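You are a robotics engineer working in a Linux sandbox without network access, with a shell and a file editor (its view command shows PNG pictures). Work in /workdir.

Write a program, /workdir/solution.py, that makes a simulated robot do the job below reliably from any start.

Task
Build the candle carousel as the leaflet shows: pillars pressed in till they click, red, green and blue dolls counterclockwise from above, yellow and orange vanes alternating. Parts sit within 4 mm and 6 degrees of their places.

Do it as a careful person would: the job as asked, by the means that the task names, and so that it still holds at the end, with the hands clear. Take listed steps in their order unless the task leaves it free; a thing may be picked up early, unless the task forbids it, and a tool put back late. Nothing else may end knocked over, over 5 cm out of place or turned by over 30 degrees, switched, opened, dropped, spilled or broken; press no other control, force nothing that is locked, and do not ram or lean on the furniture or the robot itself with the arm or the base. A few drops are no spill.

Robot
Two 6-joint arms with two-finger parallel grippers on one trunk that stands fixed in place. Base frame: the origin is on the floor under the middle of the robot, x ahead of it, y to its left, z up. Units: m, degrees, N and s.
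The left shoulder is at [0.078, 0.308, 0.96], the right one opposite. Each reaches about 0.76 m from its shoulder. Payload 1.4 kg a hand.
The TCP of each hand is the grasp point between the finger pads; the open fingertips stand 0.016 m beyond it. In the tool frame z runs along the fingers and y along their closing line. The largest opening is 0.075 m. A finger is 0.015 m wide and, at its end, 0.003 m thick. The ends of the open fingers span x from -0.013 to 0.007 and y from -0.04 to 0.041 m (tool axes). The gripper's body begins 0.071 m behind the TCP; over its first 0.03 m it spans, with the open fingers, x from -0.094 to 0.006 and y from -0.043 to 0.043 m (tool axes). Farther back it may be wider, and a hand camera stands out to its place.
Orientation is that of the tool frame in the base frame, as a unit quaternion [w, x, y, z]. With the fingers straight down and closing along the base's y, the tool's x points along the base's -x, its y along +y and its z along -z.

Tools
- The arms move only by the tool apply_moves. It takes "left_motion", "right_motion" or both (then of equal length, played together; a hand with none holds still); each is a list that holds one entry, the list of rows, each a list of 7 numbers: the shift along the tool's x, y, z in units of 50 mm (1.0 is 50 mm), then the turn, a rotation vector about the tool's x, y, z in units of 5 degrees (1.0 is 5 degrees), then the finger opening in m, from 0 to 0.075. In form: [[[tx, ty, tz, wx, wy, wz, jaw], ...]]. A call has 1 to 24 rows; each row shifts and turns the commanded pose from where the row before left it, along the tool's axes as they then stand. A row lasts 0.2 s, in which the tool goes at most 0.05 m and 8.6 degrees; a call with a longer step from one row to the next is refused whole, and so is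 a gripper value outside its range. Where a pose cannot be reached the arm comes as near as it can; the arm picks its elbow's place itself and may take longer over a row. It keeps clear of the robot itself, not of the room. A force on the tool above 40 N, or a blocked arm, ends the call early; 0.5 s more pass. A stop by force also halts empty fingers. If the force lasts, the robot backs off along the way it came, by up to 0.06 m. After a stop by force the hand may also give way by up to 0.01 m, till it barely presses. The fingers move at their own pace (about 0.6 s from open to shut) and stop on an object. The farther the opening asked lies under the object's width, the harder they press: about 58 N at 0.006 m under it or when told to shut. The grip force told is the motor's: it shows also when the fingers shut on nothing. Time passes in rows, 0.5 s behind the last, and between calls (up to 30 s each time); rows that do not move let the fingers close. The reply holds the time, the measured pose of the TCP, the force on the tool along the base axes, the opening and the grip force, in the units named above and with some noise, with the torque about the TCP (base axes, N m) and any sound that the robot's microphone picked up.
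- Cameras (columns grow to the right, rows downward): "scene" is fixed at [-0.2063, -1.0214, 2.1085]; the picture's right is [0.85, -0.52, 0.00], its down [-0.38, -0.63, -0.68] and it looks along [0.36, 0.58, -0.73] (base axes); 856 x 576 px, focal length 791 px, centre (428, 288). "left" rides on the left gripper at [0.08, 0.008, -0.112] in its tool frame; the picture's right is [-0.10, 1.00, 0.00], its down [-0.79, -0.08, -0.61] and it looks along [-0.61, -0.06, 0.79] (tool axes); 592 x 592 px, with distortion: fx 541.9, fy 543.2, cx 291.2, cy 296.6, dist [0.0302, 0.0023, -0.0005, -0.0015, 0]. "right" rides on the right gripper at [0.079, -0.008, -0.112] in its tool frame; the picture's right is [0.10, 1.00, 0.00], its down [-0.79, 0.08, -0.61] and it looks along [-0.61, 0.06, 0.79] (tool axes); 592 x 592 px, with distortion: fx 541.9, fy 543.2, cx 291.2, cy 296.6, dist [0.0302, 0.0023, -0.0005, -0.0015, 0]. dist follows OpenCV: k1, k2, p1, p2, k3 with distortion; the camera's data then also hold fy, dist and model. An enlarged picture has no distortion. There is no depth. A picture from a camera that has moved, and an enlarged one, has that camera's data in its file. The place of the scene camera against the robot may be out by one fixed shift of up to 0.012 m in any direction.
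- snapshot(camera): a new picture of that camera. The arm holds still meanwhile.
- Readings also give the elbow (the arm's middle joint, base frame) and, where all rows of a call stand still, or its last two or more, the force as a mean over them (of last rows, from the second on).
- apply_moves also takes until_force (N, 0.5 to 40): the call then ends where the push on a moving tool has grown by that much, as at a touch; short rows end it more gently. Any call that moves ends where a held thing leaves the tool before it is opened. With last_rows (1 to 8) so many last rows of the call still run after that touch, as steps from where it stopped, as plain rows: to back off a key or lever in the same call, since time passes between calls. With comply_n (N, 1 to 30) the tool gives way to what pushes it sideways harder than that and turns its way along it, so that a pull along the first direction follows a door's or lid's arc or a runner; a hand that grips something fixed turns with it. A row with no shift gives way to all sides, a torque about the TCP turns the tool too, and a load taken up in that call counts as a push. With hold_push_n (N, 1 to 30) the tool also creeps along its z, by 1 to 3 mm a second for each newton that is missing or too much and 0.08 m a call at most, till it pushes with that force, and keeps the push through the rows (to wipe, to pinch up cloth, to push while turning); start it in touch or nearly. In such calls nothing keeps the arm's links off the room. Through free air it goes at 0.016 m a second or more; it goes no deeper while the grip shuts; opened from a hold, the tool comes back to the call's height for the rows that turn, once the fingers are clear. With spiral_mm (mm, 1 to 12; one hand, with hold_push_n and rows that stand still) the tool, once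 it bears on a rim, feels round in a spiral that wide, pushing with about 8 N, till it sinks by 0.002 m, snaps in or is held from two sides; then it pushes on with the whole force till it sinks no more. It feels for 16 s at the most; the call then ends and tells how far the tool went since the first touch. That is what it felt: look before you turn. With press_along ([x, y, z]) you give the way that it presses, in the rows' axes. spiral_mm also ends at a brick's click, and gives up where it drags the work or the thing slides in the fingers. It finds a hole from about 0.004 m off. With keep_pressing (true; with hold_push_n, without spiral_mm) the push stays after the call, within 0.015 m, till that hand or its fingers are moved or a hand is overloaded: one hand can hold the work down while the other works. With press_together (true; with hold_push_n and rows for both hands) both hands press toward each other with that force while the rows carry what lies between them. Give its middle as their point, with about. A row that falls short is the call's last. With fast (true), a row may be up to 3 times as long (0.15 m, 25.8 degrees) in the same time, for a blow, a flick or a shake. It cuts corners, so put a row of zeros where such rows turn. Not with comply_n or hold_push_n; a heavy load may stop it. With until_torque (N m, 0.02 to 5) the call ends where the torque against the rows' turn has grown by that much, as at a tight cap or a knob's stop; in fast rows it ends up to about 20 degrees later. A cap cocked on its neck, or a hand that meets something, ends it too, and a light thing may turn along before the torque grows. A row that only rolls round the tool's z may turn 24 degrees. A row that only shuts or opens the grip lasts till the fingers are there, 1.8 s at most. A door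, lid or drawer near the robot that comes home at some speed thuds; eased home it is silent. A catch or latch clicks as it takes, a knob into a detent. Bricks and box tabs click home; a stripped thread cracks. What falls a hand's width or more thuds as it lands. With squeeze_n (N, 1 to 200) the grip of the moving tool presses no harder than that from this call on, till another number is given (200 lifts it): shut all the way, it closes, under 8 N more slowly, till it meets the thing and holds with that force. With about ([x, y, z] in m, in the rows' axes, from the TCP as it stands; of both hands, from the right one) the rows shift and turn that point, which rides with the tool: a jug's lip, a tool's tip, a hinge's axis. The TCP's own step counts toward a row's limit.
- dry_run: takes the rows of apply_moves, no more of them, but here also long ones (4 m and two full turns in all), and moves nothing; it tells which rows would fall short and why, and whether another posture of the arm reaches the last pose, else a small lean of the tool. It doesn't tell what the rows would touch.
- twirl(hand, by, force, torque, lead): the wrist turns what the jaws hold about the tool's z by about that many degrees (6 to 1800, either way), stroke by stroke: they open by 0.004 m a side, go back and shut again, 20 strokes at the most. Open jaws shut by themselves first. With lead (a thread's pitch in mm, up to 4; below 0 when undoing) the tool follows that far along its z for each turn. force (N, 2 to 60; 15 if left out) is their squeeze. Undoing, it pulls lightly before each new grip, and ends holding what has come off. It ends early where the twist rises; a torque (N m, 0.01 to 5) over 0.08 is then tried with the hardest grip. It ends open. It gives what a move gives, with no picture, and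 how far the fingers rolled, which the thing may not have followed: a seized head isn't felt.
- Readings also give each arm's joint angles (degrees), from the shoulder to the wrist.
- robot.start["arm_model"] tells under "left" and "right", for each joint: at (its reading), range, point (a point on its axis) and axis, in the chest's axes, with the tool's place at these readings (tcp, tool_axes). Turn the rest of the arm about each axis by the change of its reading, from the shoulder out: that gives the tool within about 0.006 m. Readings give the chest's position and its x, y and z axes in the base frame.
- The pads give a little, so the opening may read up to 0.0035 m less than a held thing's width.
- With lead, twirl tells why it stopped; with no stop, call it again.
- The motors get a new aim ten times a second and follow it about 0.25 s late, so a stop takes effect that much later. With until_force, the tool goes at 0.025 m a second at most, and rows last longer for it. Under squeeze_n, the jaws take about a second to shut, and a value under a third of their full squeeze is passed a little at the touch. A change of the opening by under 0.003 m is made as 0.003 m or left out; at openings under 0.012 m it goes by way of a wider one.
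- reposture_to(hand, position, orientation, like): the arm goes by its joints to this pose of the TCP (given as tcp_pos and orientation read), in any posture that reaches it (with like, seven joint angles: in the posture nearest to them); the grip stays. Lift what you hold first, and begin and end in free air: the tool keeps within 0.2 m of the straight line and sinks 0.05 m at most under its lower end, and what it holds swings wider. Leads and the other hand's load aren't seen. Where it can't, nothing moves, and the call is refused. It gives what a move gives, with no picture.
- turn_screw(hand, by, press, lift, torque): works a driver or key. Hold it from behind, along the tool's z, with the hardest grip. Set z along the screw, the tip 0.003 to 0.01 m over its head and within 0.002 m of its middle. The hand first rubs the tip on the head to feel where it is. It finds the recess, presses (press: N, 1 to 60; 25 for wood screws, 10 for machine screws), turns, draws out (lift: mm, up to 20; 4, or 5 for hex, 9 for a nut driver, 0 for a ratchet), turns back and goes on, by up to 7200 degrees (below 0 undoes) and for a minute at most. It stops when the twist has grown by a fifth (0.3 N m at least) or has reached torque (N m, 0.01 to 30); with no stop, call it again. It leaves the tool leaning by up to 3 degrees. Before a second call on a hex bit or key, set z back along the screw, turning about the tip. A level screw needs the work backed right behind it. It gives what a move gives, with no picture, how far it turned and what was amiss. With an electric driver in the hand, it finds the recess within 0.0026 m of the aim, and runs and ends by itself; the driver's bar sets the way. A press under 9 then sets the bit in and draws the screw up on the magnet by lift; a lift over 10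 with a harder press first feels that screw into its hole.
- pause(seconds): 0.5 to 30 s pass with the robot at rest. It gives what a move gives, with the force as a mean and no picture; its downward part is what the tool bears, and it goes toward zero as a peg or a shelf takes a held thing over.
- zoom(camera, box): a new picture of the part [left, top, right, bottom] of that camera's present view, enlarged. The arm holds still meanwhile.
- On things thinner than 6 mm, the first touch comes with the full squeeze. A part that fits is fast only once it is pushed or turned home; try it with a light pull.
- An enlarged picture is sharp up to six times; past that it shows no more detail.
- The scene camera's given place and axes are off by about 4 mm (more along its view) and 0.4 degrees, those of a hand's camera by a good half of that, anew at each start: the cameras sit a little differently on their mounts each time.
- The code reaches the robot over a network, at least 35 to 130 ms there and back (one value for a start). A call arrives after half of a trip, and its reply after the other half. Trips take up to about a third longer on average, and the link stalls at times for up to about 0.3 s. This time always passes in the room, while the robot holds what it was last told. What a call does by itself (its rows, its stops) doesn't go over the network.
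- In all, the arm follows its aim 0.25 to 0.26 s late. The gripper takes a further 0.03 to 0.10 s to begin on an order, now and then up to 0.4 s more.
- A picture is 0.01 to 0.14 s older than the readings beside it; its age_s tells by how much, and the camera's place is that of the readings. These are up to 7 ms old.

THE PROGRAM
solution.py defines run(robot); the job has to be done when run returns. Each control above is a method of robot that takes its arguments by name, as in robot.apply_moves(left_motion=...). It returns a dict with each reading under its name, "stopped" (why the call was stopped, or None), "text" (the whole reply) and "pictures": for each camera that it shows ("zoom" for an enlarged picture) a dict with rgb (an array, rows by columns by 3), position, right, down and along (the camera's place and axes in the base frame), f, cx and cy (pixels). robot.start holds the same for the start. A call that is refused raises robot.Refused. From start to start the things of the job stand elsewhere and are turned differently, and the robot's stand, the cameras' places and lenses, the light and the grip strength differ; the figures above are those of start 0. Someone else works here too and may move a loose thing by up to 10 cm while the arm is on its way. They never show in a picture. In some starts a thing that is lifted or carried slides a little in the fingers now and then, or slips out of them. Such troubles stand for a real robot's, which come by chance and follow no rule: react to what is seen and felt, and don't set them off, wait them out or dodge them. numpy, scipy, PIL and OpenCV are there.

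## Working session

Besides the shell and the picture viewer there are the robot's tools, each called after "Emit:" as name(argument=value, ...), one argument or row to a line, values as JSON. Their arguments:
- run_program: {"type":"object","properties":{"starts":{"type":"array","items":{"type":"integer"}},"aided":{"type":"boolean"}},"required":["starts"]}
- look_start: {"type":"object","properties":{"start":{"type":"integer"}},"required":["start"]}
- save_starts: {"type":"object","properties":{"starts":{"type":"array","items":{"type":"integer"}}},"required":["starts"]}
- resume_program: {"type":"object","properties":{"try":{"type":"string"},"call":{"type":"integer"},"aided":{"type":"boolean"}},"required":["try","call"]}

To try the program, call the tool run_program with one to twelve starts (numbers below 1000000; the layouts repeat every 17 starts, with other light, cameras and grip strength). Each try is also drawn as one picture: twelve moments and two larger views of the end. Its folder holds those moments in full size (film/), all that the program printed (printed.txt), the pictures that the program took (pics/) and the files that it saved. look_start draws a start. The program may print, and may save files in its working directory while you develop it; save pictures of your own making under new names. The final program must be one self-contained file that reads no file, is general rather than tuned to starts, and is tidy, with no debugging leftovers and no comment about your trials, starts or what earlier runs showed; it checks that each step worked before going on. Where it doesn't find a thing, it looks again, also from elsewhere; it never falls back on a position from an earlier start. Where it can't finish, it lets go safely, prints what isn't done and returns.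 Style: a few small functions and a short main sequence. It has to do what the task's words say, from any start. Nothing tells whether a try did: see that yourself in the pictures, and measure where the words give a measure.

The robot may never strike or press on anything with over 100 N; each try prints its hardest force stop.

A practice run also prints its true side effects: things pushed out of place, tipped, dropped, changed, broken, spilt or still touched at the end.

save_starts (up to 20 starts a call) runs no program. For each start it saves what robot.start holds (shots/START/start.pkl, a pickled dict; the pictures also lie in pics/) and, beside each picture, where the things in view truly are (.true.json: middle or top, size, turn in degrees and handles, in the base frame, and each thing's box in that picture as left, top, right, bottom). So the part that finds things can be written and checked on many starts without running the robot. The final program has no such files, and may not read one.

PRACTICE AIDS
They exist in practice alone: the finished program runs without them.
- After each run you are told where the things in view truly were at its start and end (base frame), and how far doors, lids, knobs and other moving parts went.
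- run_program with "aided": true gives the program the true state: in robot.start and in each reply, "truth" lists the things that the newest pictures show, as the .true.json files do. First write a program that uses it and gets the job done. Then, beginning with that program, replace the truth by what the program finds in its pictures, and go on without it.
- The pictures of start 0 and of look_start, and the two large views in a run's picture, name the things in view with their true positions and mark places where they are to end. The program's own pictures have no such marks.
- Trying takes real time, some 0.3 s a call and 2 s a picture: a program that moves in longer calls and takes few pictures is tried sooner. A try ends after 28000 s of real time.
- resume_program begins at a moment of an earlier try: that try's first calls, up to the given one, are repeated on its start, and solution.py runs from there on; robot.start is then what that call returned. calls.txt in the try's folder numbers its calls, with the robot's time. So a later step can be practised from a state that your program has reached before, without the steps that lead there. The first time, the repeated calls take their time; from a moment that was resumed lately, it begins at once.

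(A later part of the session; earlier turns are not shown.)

Emit:
run_program(
  starts=[1022,1025,1027,1031,1032,1026,1028,1024,1029,1034,1035,1036],
  aided=false,
)

```text
start 1022: the program ran to its end; ended at 2029 s after 1408 calls; force stops 0; side effects: none; picture: runs/032_start1022/film.png
truly, at the start (base frame, m): carousel base middle [0.551, 0.04, 0.75], turned -86.0 degrees; doll turntable middle [0.423, 0.415, 0.834], turned -78.0 degrees; red carousel doll middle [0.587, 0.203, 0.773], turned -62.0 degrees; green carousel doll middle [0.402, 0.204, 0.773], turned -92.0 degrees; blue carousel doll middle [0.529, 0.198, 0.773], turned -98.0 degrees; carousel bridge middle [0.646, 0.302, 0.747], turned -87.0 degrees; rotor hub middle [0.549, 0.426, 0.762], turned -86.0 degrees; yellow vane middle [0.429, -0.135, 0.766], turned -5.0 degrees; orange vane middle [0.425, -0.184, 0.766], turned -5.0 degrees; yellow vane middle [0.413, -0.334, 0.766], turned -5.0 degrees; orange vane middle [0.421, -0.234, 0.766], turned -5.0 degrees; yellow vane middle [0.409, -0.384, 0.766], turned -5.0 degrees; orange vane middle [0.417, -0.284, 0.766], turned -5.0 degrees; tea light middle [0.594, -0.133, 0.748], turned -115.0 degrees; tea light middle [0.543, -0.217, 0.748], turned -101.0 degrees; tea light middle [0.655, -0.186, 0.748], turned -92.0 degrees
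truly, at the end (base frame, m): carousel base middle [0.479, 0.021, 0.75], turned -4.0 degrees; doll turntable middle [0.479, 0.021, 0.833], turned -19.0 degrees; red carousel doll middle [0.446, 0.015, 0.801], turned -83.0 degrees; green carousel doll middle [0.501, -0.005, 0.801], turned -8.0 degrees; blue carousel doll middle [0.491, 0.053, 0.801], turned 119.0 degrees; carousel bridge middle [0.479, 0.02, 0.883], turned -4.0 degrees; rotor hub middle [0.479, 0.021, 0.925], turned -58.0 degrees; yellow vane middle [0.448, -0.038, 0.923], turned -118.0 degrees; orange vane middle [0.51, 0.079, 0.923], turned 62.0 degrees; yellow vane middle [0.443, 0.077, 0.923], turned 122.0 degrees; orange vane middle [0.514, -0.036, 0.923], turned -58.0 degrees; yellow vane middle [0.545, 0.024, 0.923], turned 3.0 degrees; orange vane middle [0.412, 0.019, 0.923], turned -178.0 degrees; tea light middle [0.419, 0.088, 0.763], turned -32.0 degrees; tea light middle [0.546, 0.08, 0.763], turned -63.0 degrees; tea light middle [0.411, -0.038, 0.763], turned -40.0 degrees
Trouble with vane 3: the rack came along with the yellow vane.
The carousel is built.

start 1025: the program ran to its end; ended at 1953 s after 1412 calls; force stops 0; side effects: none; picture: runs/032_start1025/film.png
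truly, at the start (base frame, m): carousel base middle [0.565, 0.049, 0.75], turned -90.0 degrees; doll turntable middle [0.379, 0.343, 0.834], turned -86.0 degrees; red carousel doll middle [0.488, 0.215, 0.773], turned -108.0 degrees; green carousel doll middle [0.502, 0.317, 0.773], turned -114.0 degrees; carousel bridge middle [0.587, 0.274, 0.747], turned -84.0 degrees; rotor hub middle [0.675, 0.436, 0.762], turned -121.0 degrees; yellow vane middle [0.436, -0.124, 0.766], turned 6.0 degrees; orange vane middle [0.44, -0.174, 0.766], turned 6.0 degrees; yellow vane middle [0.455, -0.323, 0.766], turned 6.0 degrees; orange vane middle [0.445, -0.224, 0.766], turned 6.0 degrees; yellow vane middle [0.46, -0.373, 0.766], turned 6.0 degrees; orange vane middle [0.45, -0.273, 0.766], turned 6.0 degrees; tea light middle [0.638, -0.166, 0.748], turned -88.0 degrees; tea light middle [0.547, -0.125, 0.748], turned -116.0 degrees; tea light middle [0.598, -0.273, 0.748], turned -120.0 degrees; tea light middle [0.609, -0.358, 0.748], turned -73.0 degrees
truly, at the end (base frame, m): carousel base middle [0.481, 0.029, 0.75], turned -175.0 degrees; doll turntable middle [0.481, 0.029, 0.833], turned -19.0 degrees; red carousel doll middle [0.447, 0.023, 0.801], turned -47.0 degrees; green carousel doll middle [0.503, 0.003, 0.801], turned 31.0 degrees; blue carousel doll middle [0.492, 0.061, 0.801], turned 178.0 degrees; carousel bridge middle [0.481, 0.029, 0.883], turned 5.0 degrees; rotor hub middle [0.481, 0.029, 0.925], turned -57.0 degrees; yellow vane middle [0.451, -0.03, 0.923], turned -117.0 degrees; orange vane middle [0.51, 0.089, 0.923], turned 63.0 degrees; yellow vane middle [0.547, 0.033, 0.923], turned 3.0 degrees; orange vane middle [0.517, -0.027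, 0.923], turned -57.0 degrees; yellow vane middle [0.444, 0.084, 0.923], turned 123.0 degrees; orange vane middle [0.414, 0.025, 0.923], turned -177.0 degrees; tea light middle [0.422, -0.04, 0.763], turned -27.0 degrees; tea light middle [0.538, 0.098, 0.763], turned -139.0 degrees; tea light middle [0.411, 0.087, 0.763], turned -17.0 degrees
Trouble with vane 1: the rack came along with the yellow vane.
The carousel is built.

start 1027: the program ran to its end; ended at 1785 s after 1193 calls; force stops 0; side effects: none; picture: runs/032_start1027/film.png
truly, at the start (base frame, m): carousel base middle [0.57, 0.03, 0.75], turned -90.0 degrees; doll turntable middle [0.418, 0.386, 0.834], turned -95.0 degrees; red carousel doll middle [0.514, 0.201, 0.773], turned -72.0 degrees; green carousel doll middle [0.533, 0.384, 0.773], turned -93.0 degrees; blue carousel doll middle [0.523, 0.285, 0.773], turned -107.0 degrees; carousel bridge middle [0.588, 0.256, 0.747], turned -94.0 degrees; rotor hub middle [0.666, 0.336, 0.762], turned -90.0 degrees; yellow vane middle [0.417, -0.156, 0.766], turned -1.0 degrees; orange vane middle [0.416, -0.206, 0.766], turned -1.0 degrees; yellow vane middle [0.412, -0.356, 0.766], turned -1.0 degrees; orange vane middle [0.415, -0.256, 0.766], turned -1.0 degrees; yellow vane middle [0.411, -0.406, 0.766], turned -1.0 degrees; orange vane middle [0.413, -0.306, 0.766], turned -1.0 degrees; tea light middle [0.575, -0.129, 0.748], turned -82.0 degrees; tea light middle [0.514, -0.17, 0.748], turned -105.0 degrees; tea light middle [0.513, -0.267, 0.748], turned -123.0 degrees
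truly, at the end (base frame, m): carousel base middle [0.487, 0.029, 0.75], turned -2.0 degrees; doll turntable middle [0.487, 0.029, 0.833], turned 15.0 degrees; red carousel doll middle [0.463, 0.005, 0.801], turned -19.0 degrees; green carousel doll middle [0.52, 0.02, 0.801], turned 51.0 degrees; blue carousel doll middle [0.478, 0.062, 0.801], turned -112.0 degrees; carousel bridge middle [0.487, 0.029, 0.883], turned 178.0 degrees; rotor hub middle [0.487, 0.029, 0.925], turned -60.0 degrees; yellow vane middle [0.553, 0.029, 0.923], turned 0.0 degrees; orange vane middle [0.52, 0.086, 0.923], turned 60.0 degrees; yellow vane middle [0.454, 0.087, 0.923], turned 120.0 degrees; orange vane middle [0.519, -0.029, 0.923], turned -60.0 degrees; yellow vane middle [0.453, -0.029, 0.923], turned -120.0 degrees; orange vane middle [0.42, 0.029, 0.923], turned 180.0 degrees; tea light middle [0.425, 0.095, 0.763], turned -105.0 degrees; tea light middle [0.553, 0.089, 0.763], turned -121.0 degrees; tea light middle [0.42, -0.033, 0.763], turned -8.0 degrees
Trouble with the bridge: a pose is out of reach.
The carousel is built.

start 1031: the program ran to its end; ended at 1581 s after 1002 calls; force stops 0; side effects: none; picture: runs/032_start1031/film.png
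truly, at the start (base frame, m): carousel base middle [0.55, 0.039, 0.75], turned -84.0 degrees; doll turntable middle [0.423, 0.401, 0.834], turned -98.0 degrees; red carousel doll middle [0.504, 0.22, 0.773], turned -81.0 degrees; green carousel doll middle [0.526, 0.37, 0.773], turned -72.0 degrees; blue carousel doll middle [0.527, 0.302, 0.773], turned -88.0 degrees; carousel bridge middle [0.584, 0.285, 0.747], turned -94.0 degrees; rotor hub middle [0.679, 0.436, 0.762], turned -54.0 degrees; yellow vane middle [0.436, -0.175, 0.766], turned 1.0 degrees; orange vane middle [0.438, -0.225, 0.766], turned 1.0 degrees; yellow vane middle [0.441, -0.375, 0.766], turned 1.0 degrees; orange vane middle [0.439, -0.275, 0.766], turned 1.0 degrees; yellow vane middle [0.442, -0.425, 0.766], turned 1.0 degrees; orange vane middle [0.44, -0.325, 0.766], turned 1.0 degrees; tea light middle [0.618, -0.183, 0.748], turned -94.0 degrees; tea light middle [0.544, -0.166, 0.748], turned -112.0 degrees; tea light middle [0.664, -0.296, 0.748], turned -91.0 degrees
truly, at the end (base frame, m): carousel base middle [0.483, 0.023, 0.75], turned -1.0 degrees; doll turntable middle [0.483, 0.024, 0.833], turned 17.0 degrees; red carousel doll middle [0.46, -0.001, 0.801], turned -23.0 degrees; green carousel doll middle [0.517, 0.016, 0.801], turned 83.0 degrees; blue carousel doll middle [0.473, 0.057, 0.801], turned -178.0 degrees; carousel bridge middle [0.482, 0.023, 0.883], turned 179.0 degrees; rotor hub middle [0.483, 0.023, 0.925], turned -57.0 degrees; yellow vane middle [0.549, 0.027, 0.923], turned 3.0 degrees; orange vane middle [0.512, 0.083, 0.923], turned 63.0 degrees; yellow vane middle [0.446, 0.079, 0.923], turned 123.0 degrees; orange vane middle [0.416, 0.019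, 0.923], turned -177.0 degrees; yellow vane middle [0.453, -0.036, 0.923], turned -117.0 degrees; orange vane middle [0.519, -0.032, 0.923], turned -57.0 degrees; tea light middle [0.417, -0.039, 0.763], turned -40.0 degrees; tea light middle [0.547, 0.086, 0.763], turned -105.0 degrees; tea light middle [0.544, -0.042, 0.763], turned -6.0 degrees
Trouble with vane 3: the rack came along with the yellow vane.
The carousel is built.

start 1032: the program ran to its end; ended at 1654 s after 1071 calls; force stops 0; side effects: none; picture: runs/032_start1032/film.png
truly, at the start (base frame, m): carousel base middle [0.564, 0.043, 0.75], turned -88.0 degrees; doll turntable middle [0.375, 0.34, 0.834], turned -92.0 degrees; red carousel doll middle [0.552, 0.217, 0.773], turned -81.0 degrees; green carousel doll middle [0.496, 0.21, 0.773], turned -111.0 degrees; blue carousel doll middle [0.561, 0.303, 0.773], turned -119.0 degrees; carousel bridge middle [0.638, 0.273, 0.747], turned -94.0 degrees; rotor hub middle [0.594, 0.459, 0.762], turned -125.0 degrees; yellow vane middle [0.437, -0.162, 0.766], turned -3.0 degrees; orange vane middle [0.435, -0.211, 0.766], turned -3.0 degrees; yellow vane middle [0.427, -0.361, 0.766], turned -3.0 degrees; orange vane middle [0.432, -0.261, 0.766], turned -3.0 degrees; yellow vane middle [0.424, -0.411, 0.766], turned -3.0 degrees; orange vane middle [0.429, -0.311, 0.766], turned -3.0 degrees; tea light middle [0.631, -0.132, 0.748], turned -92.0 degrees; tea light middle [0.637, -0.213, 0.748], turned -69.0 degrees; tea light middle [0.596, -0.283, 0.748], turned -113.0 degrees
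truly, at the end (base frame, m): carousel base middle [0.473, 0.03, 0.75], turned -3.0 degrees; doll turntable middle [0.473, 0.03, 0.833], turned 138.0 degrees; red carousel doll middle [0.462, 0.063, 0.801], turned -84.0 degrees; green carousel doll middle [0.45, 0.005, 0.801], turned -26.0 degrees; blue carousel doll middle [0.506, 0.024, 0.801], turned 72.0 degrees; carousel bridge middle [0.473, 0.03, 0.883], turned 177.0 degrees; rotor hub middle [0.473, 0.03, 0.925], turned -122.0 degrees; yellow vane middle [0.539, 0.029, 0.923], turned -2.0 degrees; orange vane middle [0.507, 0.087, 0.923], turned 58.0 degrees; yellow vane middle [0.44, 0.089, 0.923], turned 118.0 degrees; orange vane middle [0.504, -0.028, 0.923], turned -62.0 degrees; yellow vane middle [0.437, -0.026, 0.923], turned -122.0 degrees; orange vane middle [0.406, 0.032, 0.923], turned 178.0 degrees; tea light middle [0.412, 0.096, 0.763], turned -164.0 degrees; tea light middle [0.405, -0.03, 0.763], turned -16.0 degrees; tea light middle [0.539, 0.09, 0.763], turned -12.0 degrees
Trouble with tea light 1: the tea light is not where it should be.
Trouble with tea light 1: the tea light is not where it should be.
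Trouble with vane 6: the rack came along with the orange vane.
The carousel is built.

start 1026: the program ran to its end; ended at 1505 s after 997 calls; force stops 0; side effects: none; picture: runs/032_start1026/film.png
truly, at the start (base frame, m): carousel base middle [0.542, 0.04, 0.75], turned -91.0 degrees; doll turntable middle [0.397, 0.404, 0.834], turned -72.0 degrees; red carousel doll middle [0.515, 0.202, 0.773], turned -97.0 degrees; green carousel doll middle [0.523, 0.391, 0.773], turned -102.0 degrees; carousel bridge middle [0.568, 0.264, 0.747], turned -90.0 degrees; rotor hub middle [0.672, 0.453, 0.762], turned -70.0 degrees; yellow vane middle [0.415, -0.168, 0.766], turned 4.0 degrees; orange vane middle [0.418, -0.218, 0.766], turned 3.0 degrees; yellow vane middle [0.427, -0.368, 0.766], turned 3.0 degrees; orange vane middle [0.421, -0.268, 0.766], turned 3.0 degrees; yellow vane middle [0.43, -0.417, 0.766], turned 3.0 degrees; orange vane middle [0.424, -0.318, 0.766], turned 3.0 degrees; tea light middle [0.619, -0.151, 0.748], turned -78.0 degrees; tea light middle [0.534, -0.148, 0.748], turned -103.0 degrees; tea light middle [0.635, -0.284, 0.748], turned -81.0 degrees; tea light middle [0.552, -0.349, 0.748], turned -78.0 degrees
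truly, at the end (base frame, m): carousel base middle [0.48, 0.024, 0.75], turned -177.0 degrees; doll turntable middle [0.48, 0.024, 0.833], turned 133.0 degrees; red carousel doll middle [0.455, 0.0, 0.801], turned -30.0 degrees; green carousel doll middle [0.513, 0.014, 0.801], turned 83.0 degrees; blue carousel doll middle [0.472, 0.057, 0.801], turned -69.0 degrees; carousel bridge middle [0.48, 0.024, 0.883], turned 3.0 degrees; rotor hub middle [0.48, 0.024, 0.925], turned -59.0 degrees; yellow vane middle [0.447, -0.034, 0.923], turned -119.0 degrees; orange vane middle [0.512, 0.082, 0.923], turned 61.0 degrees; yellow vane middle [0.445, 0.081, 0.923], turned 121.0 degrees; orange vane middle [0.413, 0.023, 0.923], turned -179.0 degrees; yellow vane middle [0.546, 0.024, 0.923], turned 1.0 degrees; orange vane middle [0.514, -0.033, 0.923], turned -59.0 degrees; tea light middle [0.546, -0.037, 0.763], turned -24.0 degrees; tea light middle [0.54, 0.09, 0.763], turned -127.0 degrees; tea light middle [0.413, 0.084, 0.763], turned -63.0 degrees
The carousel is built.

start 1028: the program ran to its end; ended at 669 s after 485 calls; force stops 0; side effects: pyr post holder tipped; pyr post holder on the floor; pyr pillar0 on the floor; pyr pillar1 on the floor; pyr doll1 is still touched; picture: runs/032_start1028/film.png
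truly, at the start (base frame, m): carousel base middle [0.541, 0.043, 0.75], turned -84.0 degrees; doll turntable middle [0.417, 0.428, 0.834], turned -96.0 degrees; red carousel doll middle [0.51, 0.202, 0.773], turned -97.0 degrees; green carousel doll middle [0.503, 0.334, 0.773], turned -124.0 degrees; blue carousel doll middle [0.569, 0.314, 0.773], turned -89.0 degrees; carousel bridge middle [0.661, 0.302, 0.747], turned -122.0 degrees; rotor hub middle [0.635, 0.45, 0.762], turned -67.0 degrees; yellow vane middle [0.46, -0.176, 0.766], turned -3.0 degrees; orange vane middle [0.457, -0.226, 0.766], turned -3.0 degrees; yellow vane middle [0.448, -0.376, 0.766], turned -3.0 degrees; orange vane middle [0.454, -0.276, 0.766], turned -3.0 degrees; yellow vane middle [0.445, -0.426, 0.766], turned -3.0 degrees; orange vane middle [0.451, -0.326, 0.766], turned -3.0 degrees; tea light middle [0.565, -0.13, 0.748], turned -84.0 degrees; tea light middle [0.627, -0.219, 0.748], turned -115.0 degrees; tea light middle [0.547, -0.272, 0.748], turned -99.0 degrees
truly, at the end (base frame, m): carousel base middle [0.521, 0.017, 0.75], turned -6.0 degrees; doll turntable middle [0.456, 0.028, 0.843], turned 61.0 degrees; red carousel doll middle [0.605, 0.156, 0.751], turned -134.0 degrees; green carousel doll middle [0.386, 0.286, 0.937], turned -90.0 degrees; blue carousel doll middle [0.569, 0.314, 0.773], turned -89.0 degrees; carousel bridge middle [0.661, 0.302, 0.747], turned -122.0 degrees; rotor hub middle [0.635, 0.45, 0.762], turned -67.0 degrees; yellow vane middle [0.46, -0.176, 0.766], turned -3.0 degrees; orange vane middle [0.457, -0.226, 0.766], turned -3.0 degrees; yellow vane middle [0.448, -0.376, 0.766], turned -3.0 degrees; orange vane middle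 [0.454, -0.276, 0.766], turned -3.0 degrees; yellow vane middle [0.445, -0.426, 0.766], turned -3.0 degrees; orange vane middle [0.451, -0.326, 0.766], turned -3.0 degrees; tea light middle [0.565, -0.13, 0.748], turned -84.0 degrees; tea light middle [0.627, -0.219, 0.748], turned -115.0 degrees; tea light middle [0.547, -0.272, 0.748], turned -99.0 degrees
Trouble with doll 2: the turntable is not where it should be.
Trouble with doll 2: the left arm was stopped on its way.
Trouble with doll 2: the left arm was stopped on its way.
Trouble with doll 2: the left arm was stopped on its way.
Trouble with doll 2: the left arm was stopped on its way.
Trouble with doll 2: the left arm was stopped on its way.
Trouble with doll 2: the left arm was stopped on its way.
Trouble with doll 2: the left arm was stopped on its way.
Trouble with clearing the hands: the left arm was stopped on its way.
Trouble with clearing the hands: the left arm was stopped on its way.
Trouble with clearing the hands: the left arm was stopped on its way.
Not done: doll 2, doll 3, the near pillar, the far pillar, tea light 1, tea light 2, tea light 3, tea light 4, the bridge, the hub, vane 1, vane 2, vane 3, vane 4, vane 5, vane 6, the last check, clearing the hands.

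start 1024: the program ran to its end; ended at 1831 s after 1235 calls; force stops 0; side effects: none; picture: runs/032_start1024/film.png
truly, at the start (base frame, m): carousel base middle [0.553, 0.04, 0.75], turned -87.0 degrees; doll turntable middle [0.42, 0.426, 0.834], turned -83.0 degrees; red carousel doll middle [0.522, 0.194, 0.773], turned -86.0 degrees; green carousel doll middle [0.526, 0.343, 0.773], turned -86.0 degrees; blue carousel doll middle [0.525, 0.25, 0.773], turned -107.0 degrees; carousel bridge middle [0.624, 0.295, 0.747], turned -62.0 degrees; rotor hub middle [0.568, 0.45, 0.762], turned -65.0 degrees; yellow vane middle [0.417, -0.149, 0.766], turned -2.0 degrees; orange vane middle [0.415, -0.198, 0.766], turned -2.0 degrees; yellow vane middle [0.409, -0.348, 0.766], turned -2.0 degrees; orange vane middle [0.413, -0.248, 0.766], turned -2.0 degrees; yellow vane middle [0.407, -0.398, 0.766], turned -2.0 degrees; orange vane middle [0.411, -0.298, 0.766], turned -2.0 degrees; tea light middle [0.589, -0.154, 0.748], turned -70.0 degrees; tea light middle [0.6, -0.227, 0.748], turned -89.0 degrees; tea light middle [0.658, -0.285, 0.748], turned -100.0 degrees
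truly, at the end (base frame, m): carousel base middle [0.461, 0.029, 0.75], turned -1.0 degrees; doll turntable middle [0.46, 0.029, 0.833], turned 15.0 degrees; red carousel doll middle [0.494, 0.02, 0.801], turned 56.0 degrees; green carousel doll middle [0.451, 0.062, 0.801], turned -91.0 degrees; blue carousel doll middle [0.437, 0.005, 0.801], turned -64.0 degrees; carousel bridge middle [0.461, 0.029, 0.883], turned -1.0 degrees; rotor hub middle [0.46, 0.029, 0.925], turned 2.0 degrees; yellow vane middle [0.527, 0.032, 0.923], turned 2.0 degrees; orange vane middle [0.491, 0.088, 0.923], turned 62.0 degrees; yellow vane middle [0.424, 0.085, 0.923], turned 123.0 degrees; orange vane middle [0.496, -0.027, 0.923], turned -57.0 degrees; yellow vane middle [0.43, -0.03, 0.923], turned -118.0 degrees; orange vane middle [0.394, 0.026, 0.923], turned -178.0 degrees; tea light middle [0.395, -0.034, 0.763], turned -27.0 degrees; tea light middle [0.398, 0.092, 0.763], turned -159.0 degrees; tea light middle [0.522, -0.036, 0.763], turned -4.0 degrees
Trouble with the hub: the left arm was stopped on its way.
The carousel is built.

start 1029: the program ran to its end; ended at 1821 s after 1290 calls; force stops 0; side effects: none; picture: runs/032_start1029/film.png
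truly, at the start (base frame, m): carousel base middle [0.542, 0.038, 0.75], turned -88.0 degrees; doll turntable middle [0.411, 0.418, 0.834], turned -93.0 degrees; red carousel doll middle [0.653, 0.224, 0.773], turned -122.0 degrees; green carousel doll middle [0.602, 0.39, 0.773], turned -108.0 degrees; blue carousel doll middle [0.488, 0.306, 0.773], turned -86.0 degrees; carousel bridge middle [0.584, 0.264, 0.747], turned -90.0 degrees; rotor hub middle [0.654, 0.466, 0.762], turned -81.0 degrees; yellow vane middle [0.425, -0.145, 0.766], turned -3.0 degrees; orange vane middle [0.423, -0.195, 0.766], turned -3.0 degrees; yellow vane middle [0.416, -0.345, 0.766], turned -3.0 degrees; orange vane middle [0.421, -0.245, 0.766], turned -3.0 degrees; yellow vane middle [0.414, -0.395, 0.766], turned -3.0 degrees; orange vane middle [0.419, -0.295, 0.766], turned -3.0 degrees; tea light middle [0.628, -0.171, 0.748], turned -70.0 degrees; tea light middle [0.559, -0.18, 0.748], turned -76.0 degrees; tea light middle [0.619, -0.254, 0.748], turned -69.0 degrees
truly, at the end (base frame, m): carousel base middle [0.464, 0.032, 0.75], turned -2.0 degrees; doll turntable middle [0.464, 0.032, 0.833], turned -22.0 degrees; red carousel doll middle [0.485, 0.005, 0.801], turned -15.0 degrees; green carousel doll middle [0.477, 0.064, 0.801], turned 145.0 degrees; blue carousel doll middle [0.43, 0.027, 0.801], turned -159.0 degrees; carousel bridge middle [0.463, 0.031, 0.883], turned 178.0 degrees; rotor hub middle [0.464, 0.032, 0.925], turned -56.0 degrees; yellow vane middle [0.53, 0.036, 0.923], turned 4.0 degrees; orange vane middle [0.493, 0.092, 0.923], turned 64.0 degrees; yellow vane middle [0.426, 0.087, 0.923], turned 124.0 degrees; orange vane middle [0.5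, -0.023, 0.923], turned -56.0 degrees; yellow vane middle [0.434, -0.028, 0.923], turned -116.0 degrees; orange vane middle [0.397, 0.028, 0.923], turned -176.0 degrees; tea light middle [0.525, -0.033, 0.763], turned 15.0 degrees; tea light middle [0.529, 0.093, 0.763], turned -45.0 degrees; tea light middle [0.401, 0.098, 0.763], turned 29.0 degrees
Trouble with the base: the base is not where it should be.
Trouble with the bridge: the bridge did not go in.
The carousel is built.

start 1034: the program ran to its end; ended at 1622 s after 1113 calls; force stops 0; side effects: none; picture: runs/032_start1034/film.png
truly, at the start (base frame, m): carousel base middle [0.556, 0.046, 0.75], turned -85.0 degrees; doll turntable middle [0.424, 0.404, 0.834], turned -97.0 degrees; red carousel doll middle [0.578, 0.221, 0.773], turned -109.0 degrees; green carousel doll middle [0.557, 0.35, 0.773], turned -94.0 degrees; blue carousel doll middle [0.513, 0.22, 0.773], turned -60.0 degrees; carousel bridge middle [0.64, 0.302, 0.747], turned -99.0 degrees; rotor hub middle [0.577, 0.477, 0.762], turned -70.0 degrees; yellow vane middle [0.43, -0.116, 0.766], turned -2.0 degrees; orange vane middle [0.428, -0.166, 0.766], turned -2.0 degrees; yellow vane middle [0.422, -0.316, 0.766], turned -2.0 degrees; orange vane middle [0.426, -0.216, 0.766], turned -2.0 degrees; yellow vane middle [0.42, -0.366, 0.766], turned -2.0 degrees; orange vane middle [0.424, -0.266, 0.766], turned -2.0 degrees; tea light middle [0.573, -0.145, 0.748], turned -67.0 degrees; tea light middle [0.655, -0.14, 0.748], turned -82.0 degrees; tea light middle [0.601, -0.259, 0.748], turned -128.0 degrees
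truly, at the end (base frame, m): carousel base middle [0.483, 0.031, 0.75], turned -2.0 degrees; doll turntable middle [0.483, 0.031, 0.833], turned -19.0 degrees; red carousel doll middle [0.449, 0.024, 0.801], turned -146.0 degrees; green carousel doll middle [0.506, 0.004, 0.801], turned 25.0 degrees; blue carousel doll middle [0.495, 0.063, 0.801], turned 133.0 degrees; carousel bridge middle [0.484, 0.031, 0.883], turned 177.0 degrees; rotor hub middle [0.483, 0.03, 0.925], turned -56.0 degrees; yellow vane middle [0.549, 0.035, 0.923], turned 4.0 degrees; orange vane middle [0.512, 0.09, 0.923], turned 65.0 degrees; yellow vane middle [0.445, 0.085, 0.923], turned 124.0 degrees; orange vane middle [0.521, -0.024, 0.923], turned -56.0 degrees; yellow vane middle [0.454, -0.03, 0.923], turned -115.0 degrees; orange vane middle [0.417, 0.025, 0.923], turned -176.0 degrees; tea light middle [0.422, 0.096, 0.763], turned 17.0 degrees; tea light middle [0.544, -0.037, 0.763], turned 1.0 degrees; tea light middle [0.416, -0.03, 0.763], turned -74.0 degrees
The carousel is built.

start 1035: the program ran to its end; ended at 1556 s after 981 calls; force stops 0; side effects: none; picture: runs/032_start1035/film.png
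truly, at the start (base frame, m): carousel base middle [0.533, 0.045, 0.75], turned -94.0 degrees; doll turntable middle [0.424, 0.382, 0.834], turned -95.0 degrees; red carousel doll middle [0.533, 0.206, 0.773], turned -99.0 degrees; green carousel doll middle [0.53, 0.344, 0.773], turned -74.0 degrees; blue carousel doll middle [0.535, 0.29, 0.773], turned -69.0 degrees; carousel bridge middle [0.618, 0.279, 0.747], turned -93.0 degrees; rotor hub middle [0.614, 0.436, 0.762], turned -113.0 degrees; yellow vane middle [0.438, -0.154, 0.766], turned 2.0 degrees; orange vane middle [0.44, -0.204, 0.766], turned 2.0 degrees; yellow vane middle [0.445, -0.354, 0.766], turned 2.0 degrees; orange vane middle [0.441, -0.254, 0.766], turned 2.0 degrees; yellow vane middle [0.446, -0.404, 0.766], turned 2.0 degrees; orange vane middle [0.443, -0.304, 0.766], turned 2.0 degrees; tea light middle [0.631, -0.186, 0.748], turned -93.0 degrees; tea light middle [0.627, -0.246, 0.748], turned -114.0 degrees; tea light middle [0.619, -0.313, 0.748], turned -107.0 degrees
truly, at the end (base frame, m): carousel base middle [0.465, 0.025, 0.75], turned -177.0 degrees; doll turntable middle [0.465, 0.025, 0.833], turned 100.0 degrees; red carousel doll middle [0.431, 0.02, 0.801], turned -147.0 degrees; green carousel doll middle [0.487, -0.001, 0.801], turned 79.0 degrees; blue carousel doll middle [0.477, 0.057, 0.801], turned -153.0 degrees; carousel bridge middle [0.465, 0.025, 0.883], turned -177.0 degrees; rotor hub middle [0.464, 0.025, 0.925], turned -58.0 degrees; yellow vane middle [0.531, 0.027, 0.923], turned 2.0 degrees; orange vane middle [0.496, 0.084, 0.923], turned 62.0 degrees; yellow vane middle [0.429, 0.081, 0.923], turned 122.0 degrees; orange vane middle [0.5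, -0.032, 0.923], turned -58.0 degrees; yellow vane middle [0.433, -0.034, 0.923], turned -118.0 degrees; orange vane middle [0.398, 0.022, 0.923], turned -178.0 degrees; tea light middle [0.531, -0.035, 0.763], turned -88.0 degrees; tea light middle [0.404, -0.043, 0.763], turned -42.0 degrees; tea light middle [0.397, 0.084, 0.763], turned 174.0 degrees
Trouble with the turntable: the left arm was stopped on its way.
Trouble with tea light 1: the right arm was stopped on its way.
Trouble with tea light 1: the right arm was stopped on its way.
Trouble with the hub: the left arm was stopped on its way.
Trouble with vane 5: the rack came along with the yellow vane.
The carousel is built.

start 1036: the program ran to its end; ended at 1807 s after 1221 calls; force stops 0; side effects: none; picture: runs/032_start1036/film.png
truly, at the start (base frame, m): carousel base middle [0.531, 0.046, 0.75], turned -92.0 degrees; doll turntable middle [0.423, 0.423, 0.834], turned -101.0 degrees; red carousel doll middle [0.619, 0.231, 0.773], turned -93.0 degrees; green carousel doll middle [0.566, 0.253, 0.773], turned -81.0 degrees; blue carousel doll middle [0.499, 0.296, 0.773], turned -68.0 degrees; carousel bridge middle [0.693, 0.291, 0.747], turned -98.0 degrees; rotor hub middle [0.581, 0.427, 0.762], turned -89.0 degrees; yellow vane middle [0.435, -0.137, 0.766], turned -5.0 degrees; orange vane middle [0.43, -0.187, 0.766], turned -5.0 degrees; yellow vane middle [0.416, -0.336, 0.766], turned -5.0 degrees; orange vane middle [0.426, -0.237, 0.766], turned -5.0 degrees; yellow vane middle [0.412, -0.386, 0.766], turned -5.0 degrees; orange vane middle [0.421, -0.287, 0.766], turned -5.0 degrees; tea light middle [0.574, -0.157, 0.748], turned -101.0 degrees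; tea light middle [0.639, -0.12, 0.748], turned -87.0 degrees; tea light middle [0.565, -0.262, 0.748], turned -83.0 degrees
truly, at the end (base frame, m): carousel base middle [0.486, 0.03, 0.75], turned -177.0 degrees; doll turntable middle [0.486, 0.03, 0.833], turned 14.0 degrees; red carousel doll middle [0.462, 0.007, 0.801], turned -12.0 degrees; green carousel doll middle [0.519, 0.021, 0.801], turned 13.0 degrees; blue carousel doll middle [0.478, 0.064, 0.801], turned -169.0 degrees; carousel bridge middle [0.486, 0.03, 0.883], turned -177.0 degrees; rotor hub middle [0.486, 0.03, 0.925], turned -61.0 degrees; yellow vane middle [0.451, -0.027, 0.923], turned -121.0 degrees; orange vane middle [0.52, 0.087, 0.923], turned 59.0 degrees; yellow vane middle [0.552, 0.029, 0.923], turned -1.0 degrees; orange vane middle [0.518, -0.028, 0.923], turned -61.0 degrees; yellow vane middle [0.453, 0.088, 0.923], turned 119.0 degrees; orange vane middle [0.419, 0.031, 0.923], turned 179.0 degrees; tea light middle [0.425, -0.036, 0.763], turned -28.0 degrees; tea light middle [0.552, -0.03, 0.763], turned -35.0 degrees; tea light middle [0.419, 0.09, 0.763], turned -160.0 degrees
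Trouble with tea light 2: the seat of the tea light has moved.
Trouble with vane 1: the rack came along with the yellow vane.
The carousel is built.
```

View /workdir/runs/032_start1028/film.png

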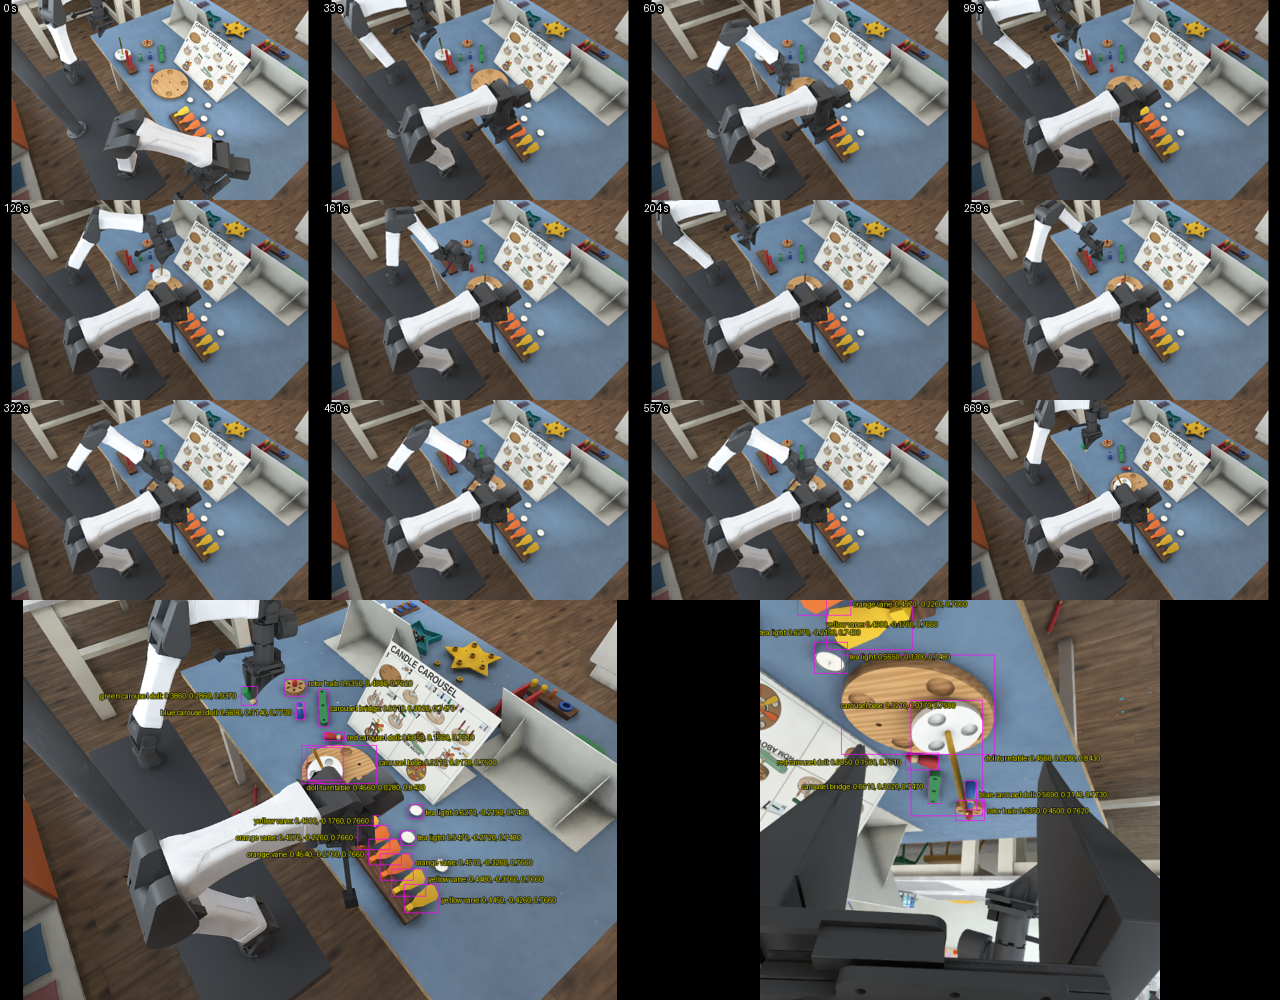

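View /workdir/runs/032_start1036/film.png

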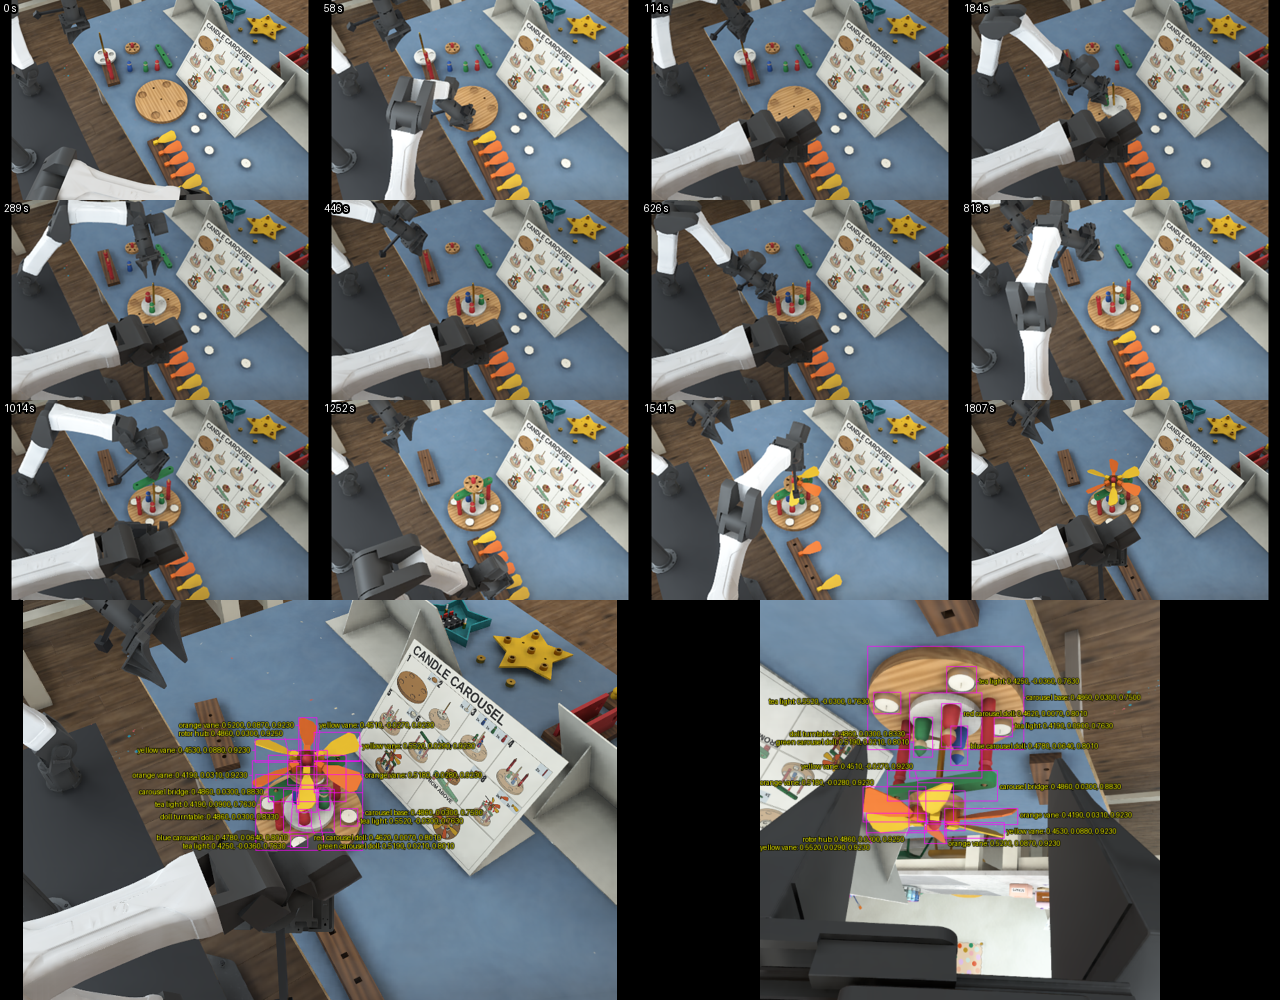

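```bash
cd /workdir/runs/032_start1028; ls; ls pics | wc -l; wc -l calls.txt; cut -c1-220 calls.txt | sed -n '1,30p'
```

```text
calls.txt
film
film.png
pics
printed.txt
solution.py
548
485 calls.txt
1 2.0 s apply_moves
2 5.0 s apply_moves
3 8.5 s apply_moves
4 8.5 s snapshot
5 14.2 s apply_moves
6 14.2 s snapshot
7 18.5 s apply_moves
8 18.5 s snapshot
9 25.3 s apply_moves
10 25.3 s snapshot
11 28.9 s apply_moves
12 28.9 s snapshot
13 32.6 s apply_moves
14 32.6 s snapshot
15 38.8 s apply_moves
16 38.8 s snapshot
17 41.9 s apply_moves
18 42.0 s snapshot
19 44.2 s apply_moves
20 44.2 s snapshot
21 46.5 s apply_moves
22 46.5 s snapshot
23 48.4 s apply_moves
24 53.7 s apply_moves
25 56.7 s apply_moves
26 58.6 s apply_moves
27 60.4 s apply_moves
28 63.1 s apply_moves
29 63.2 s snapshot
30 69.3 s apply_moves
```

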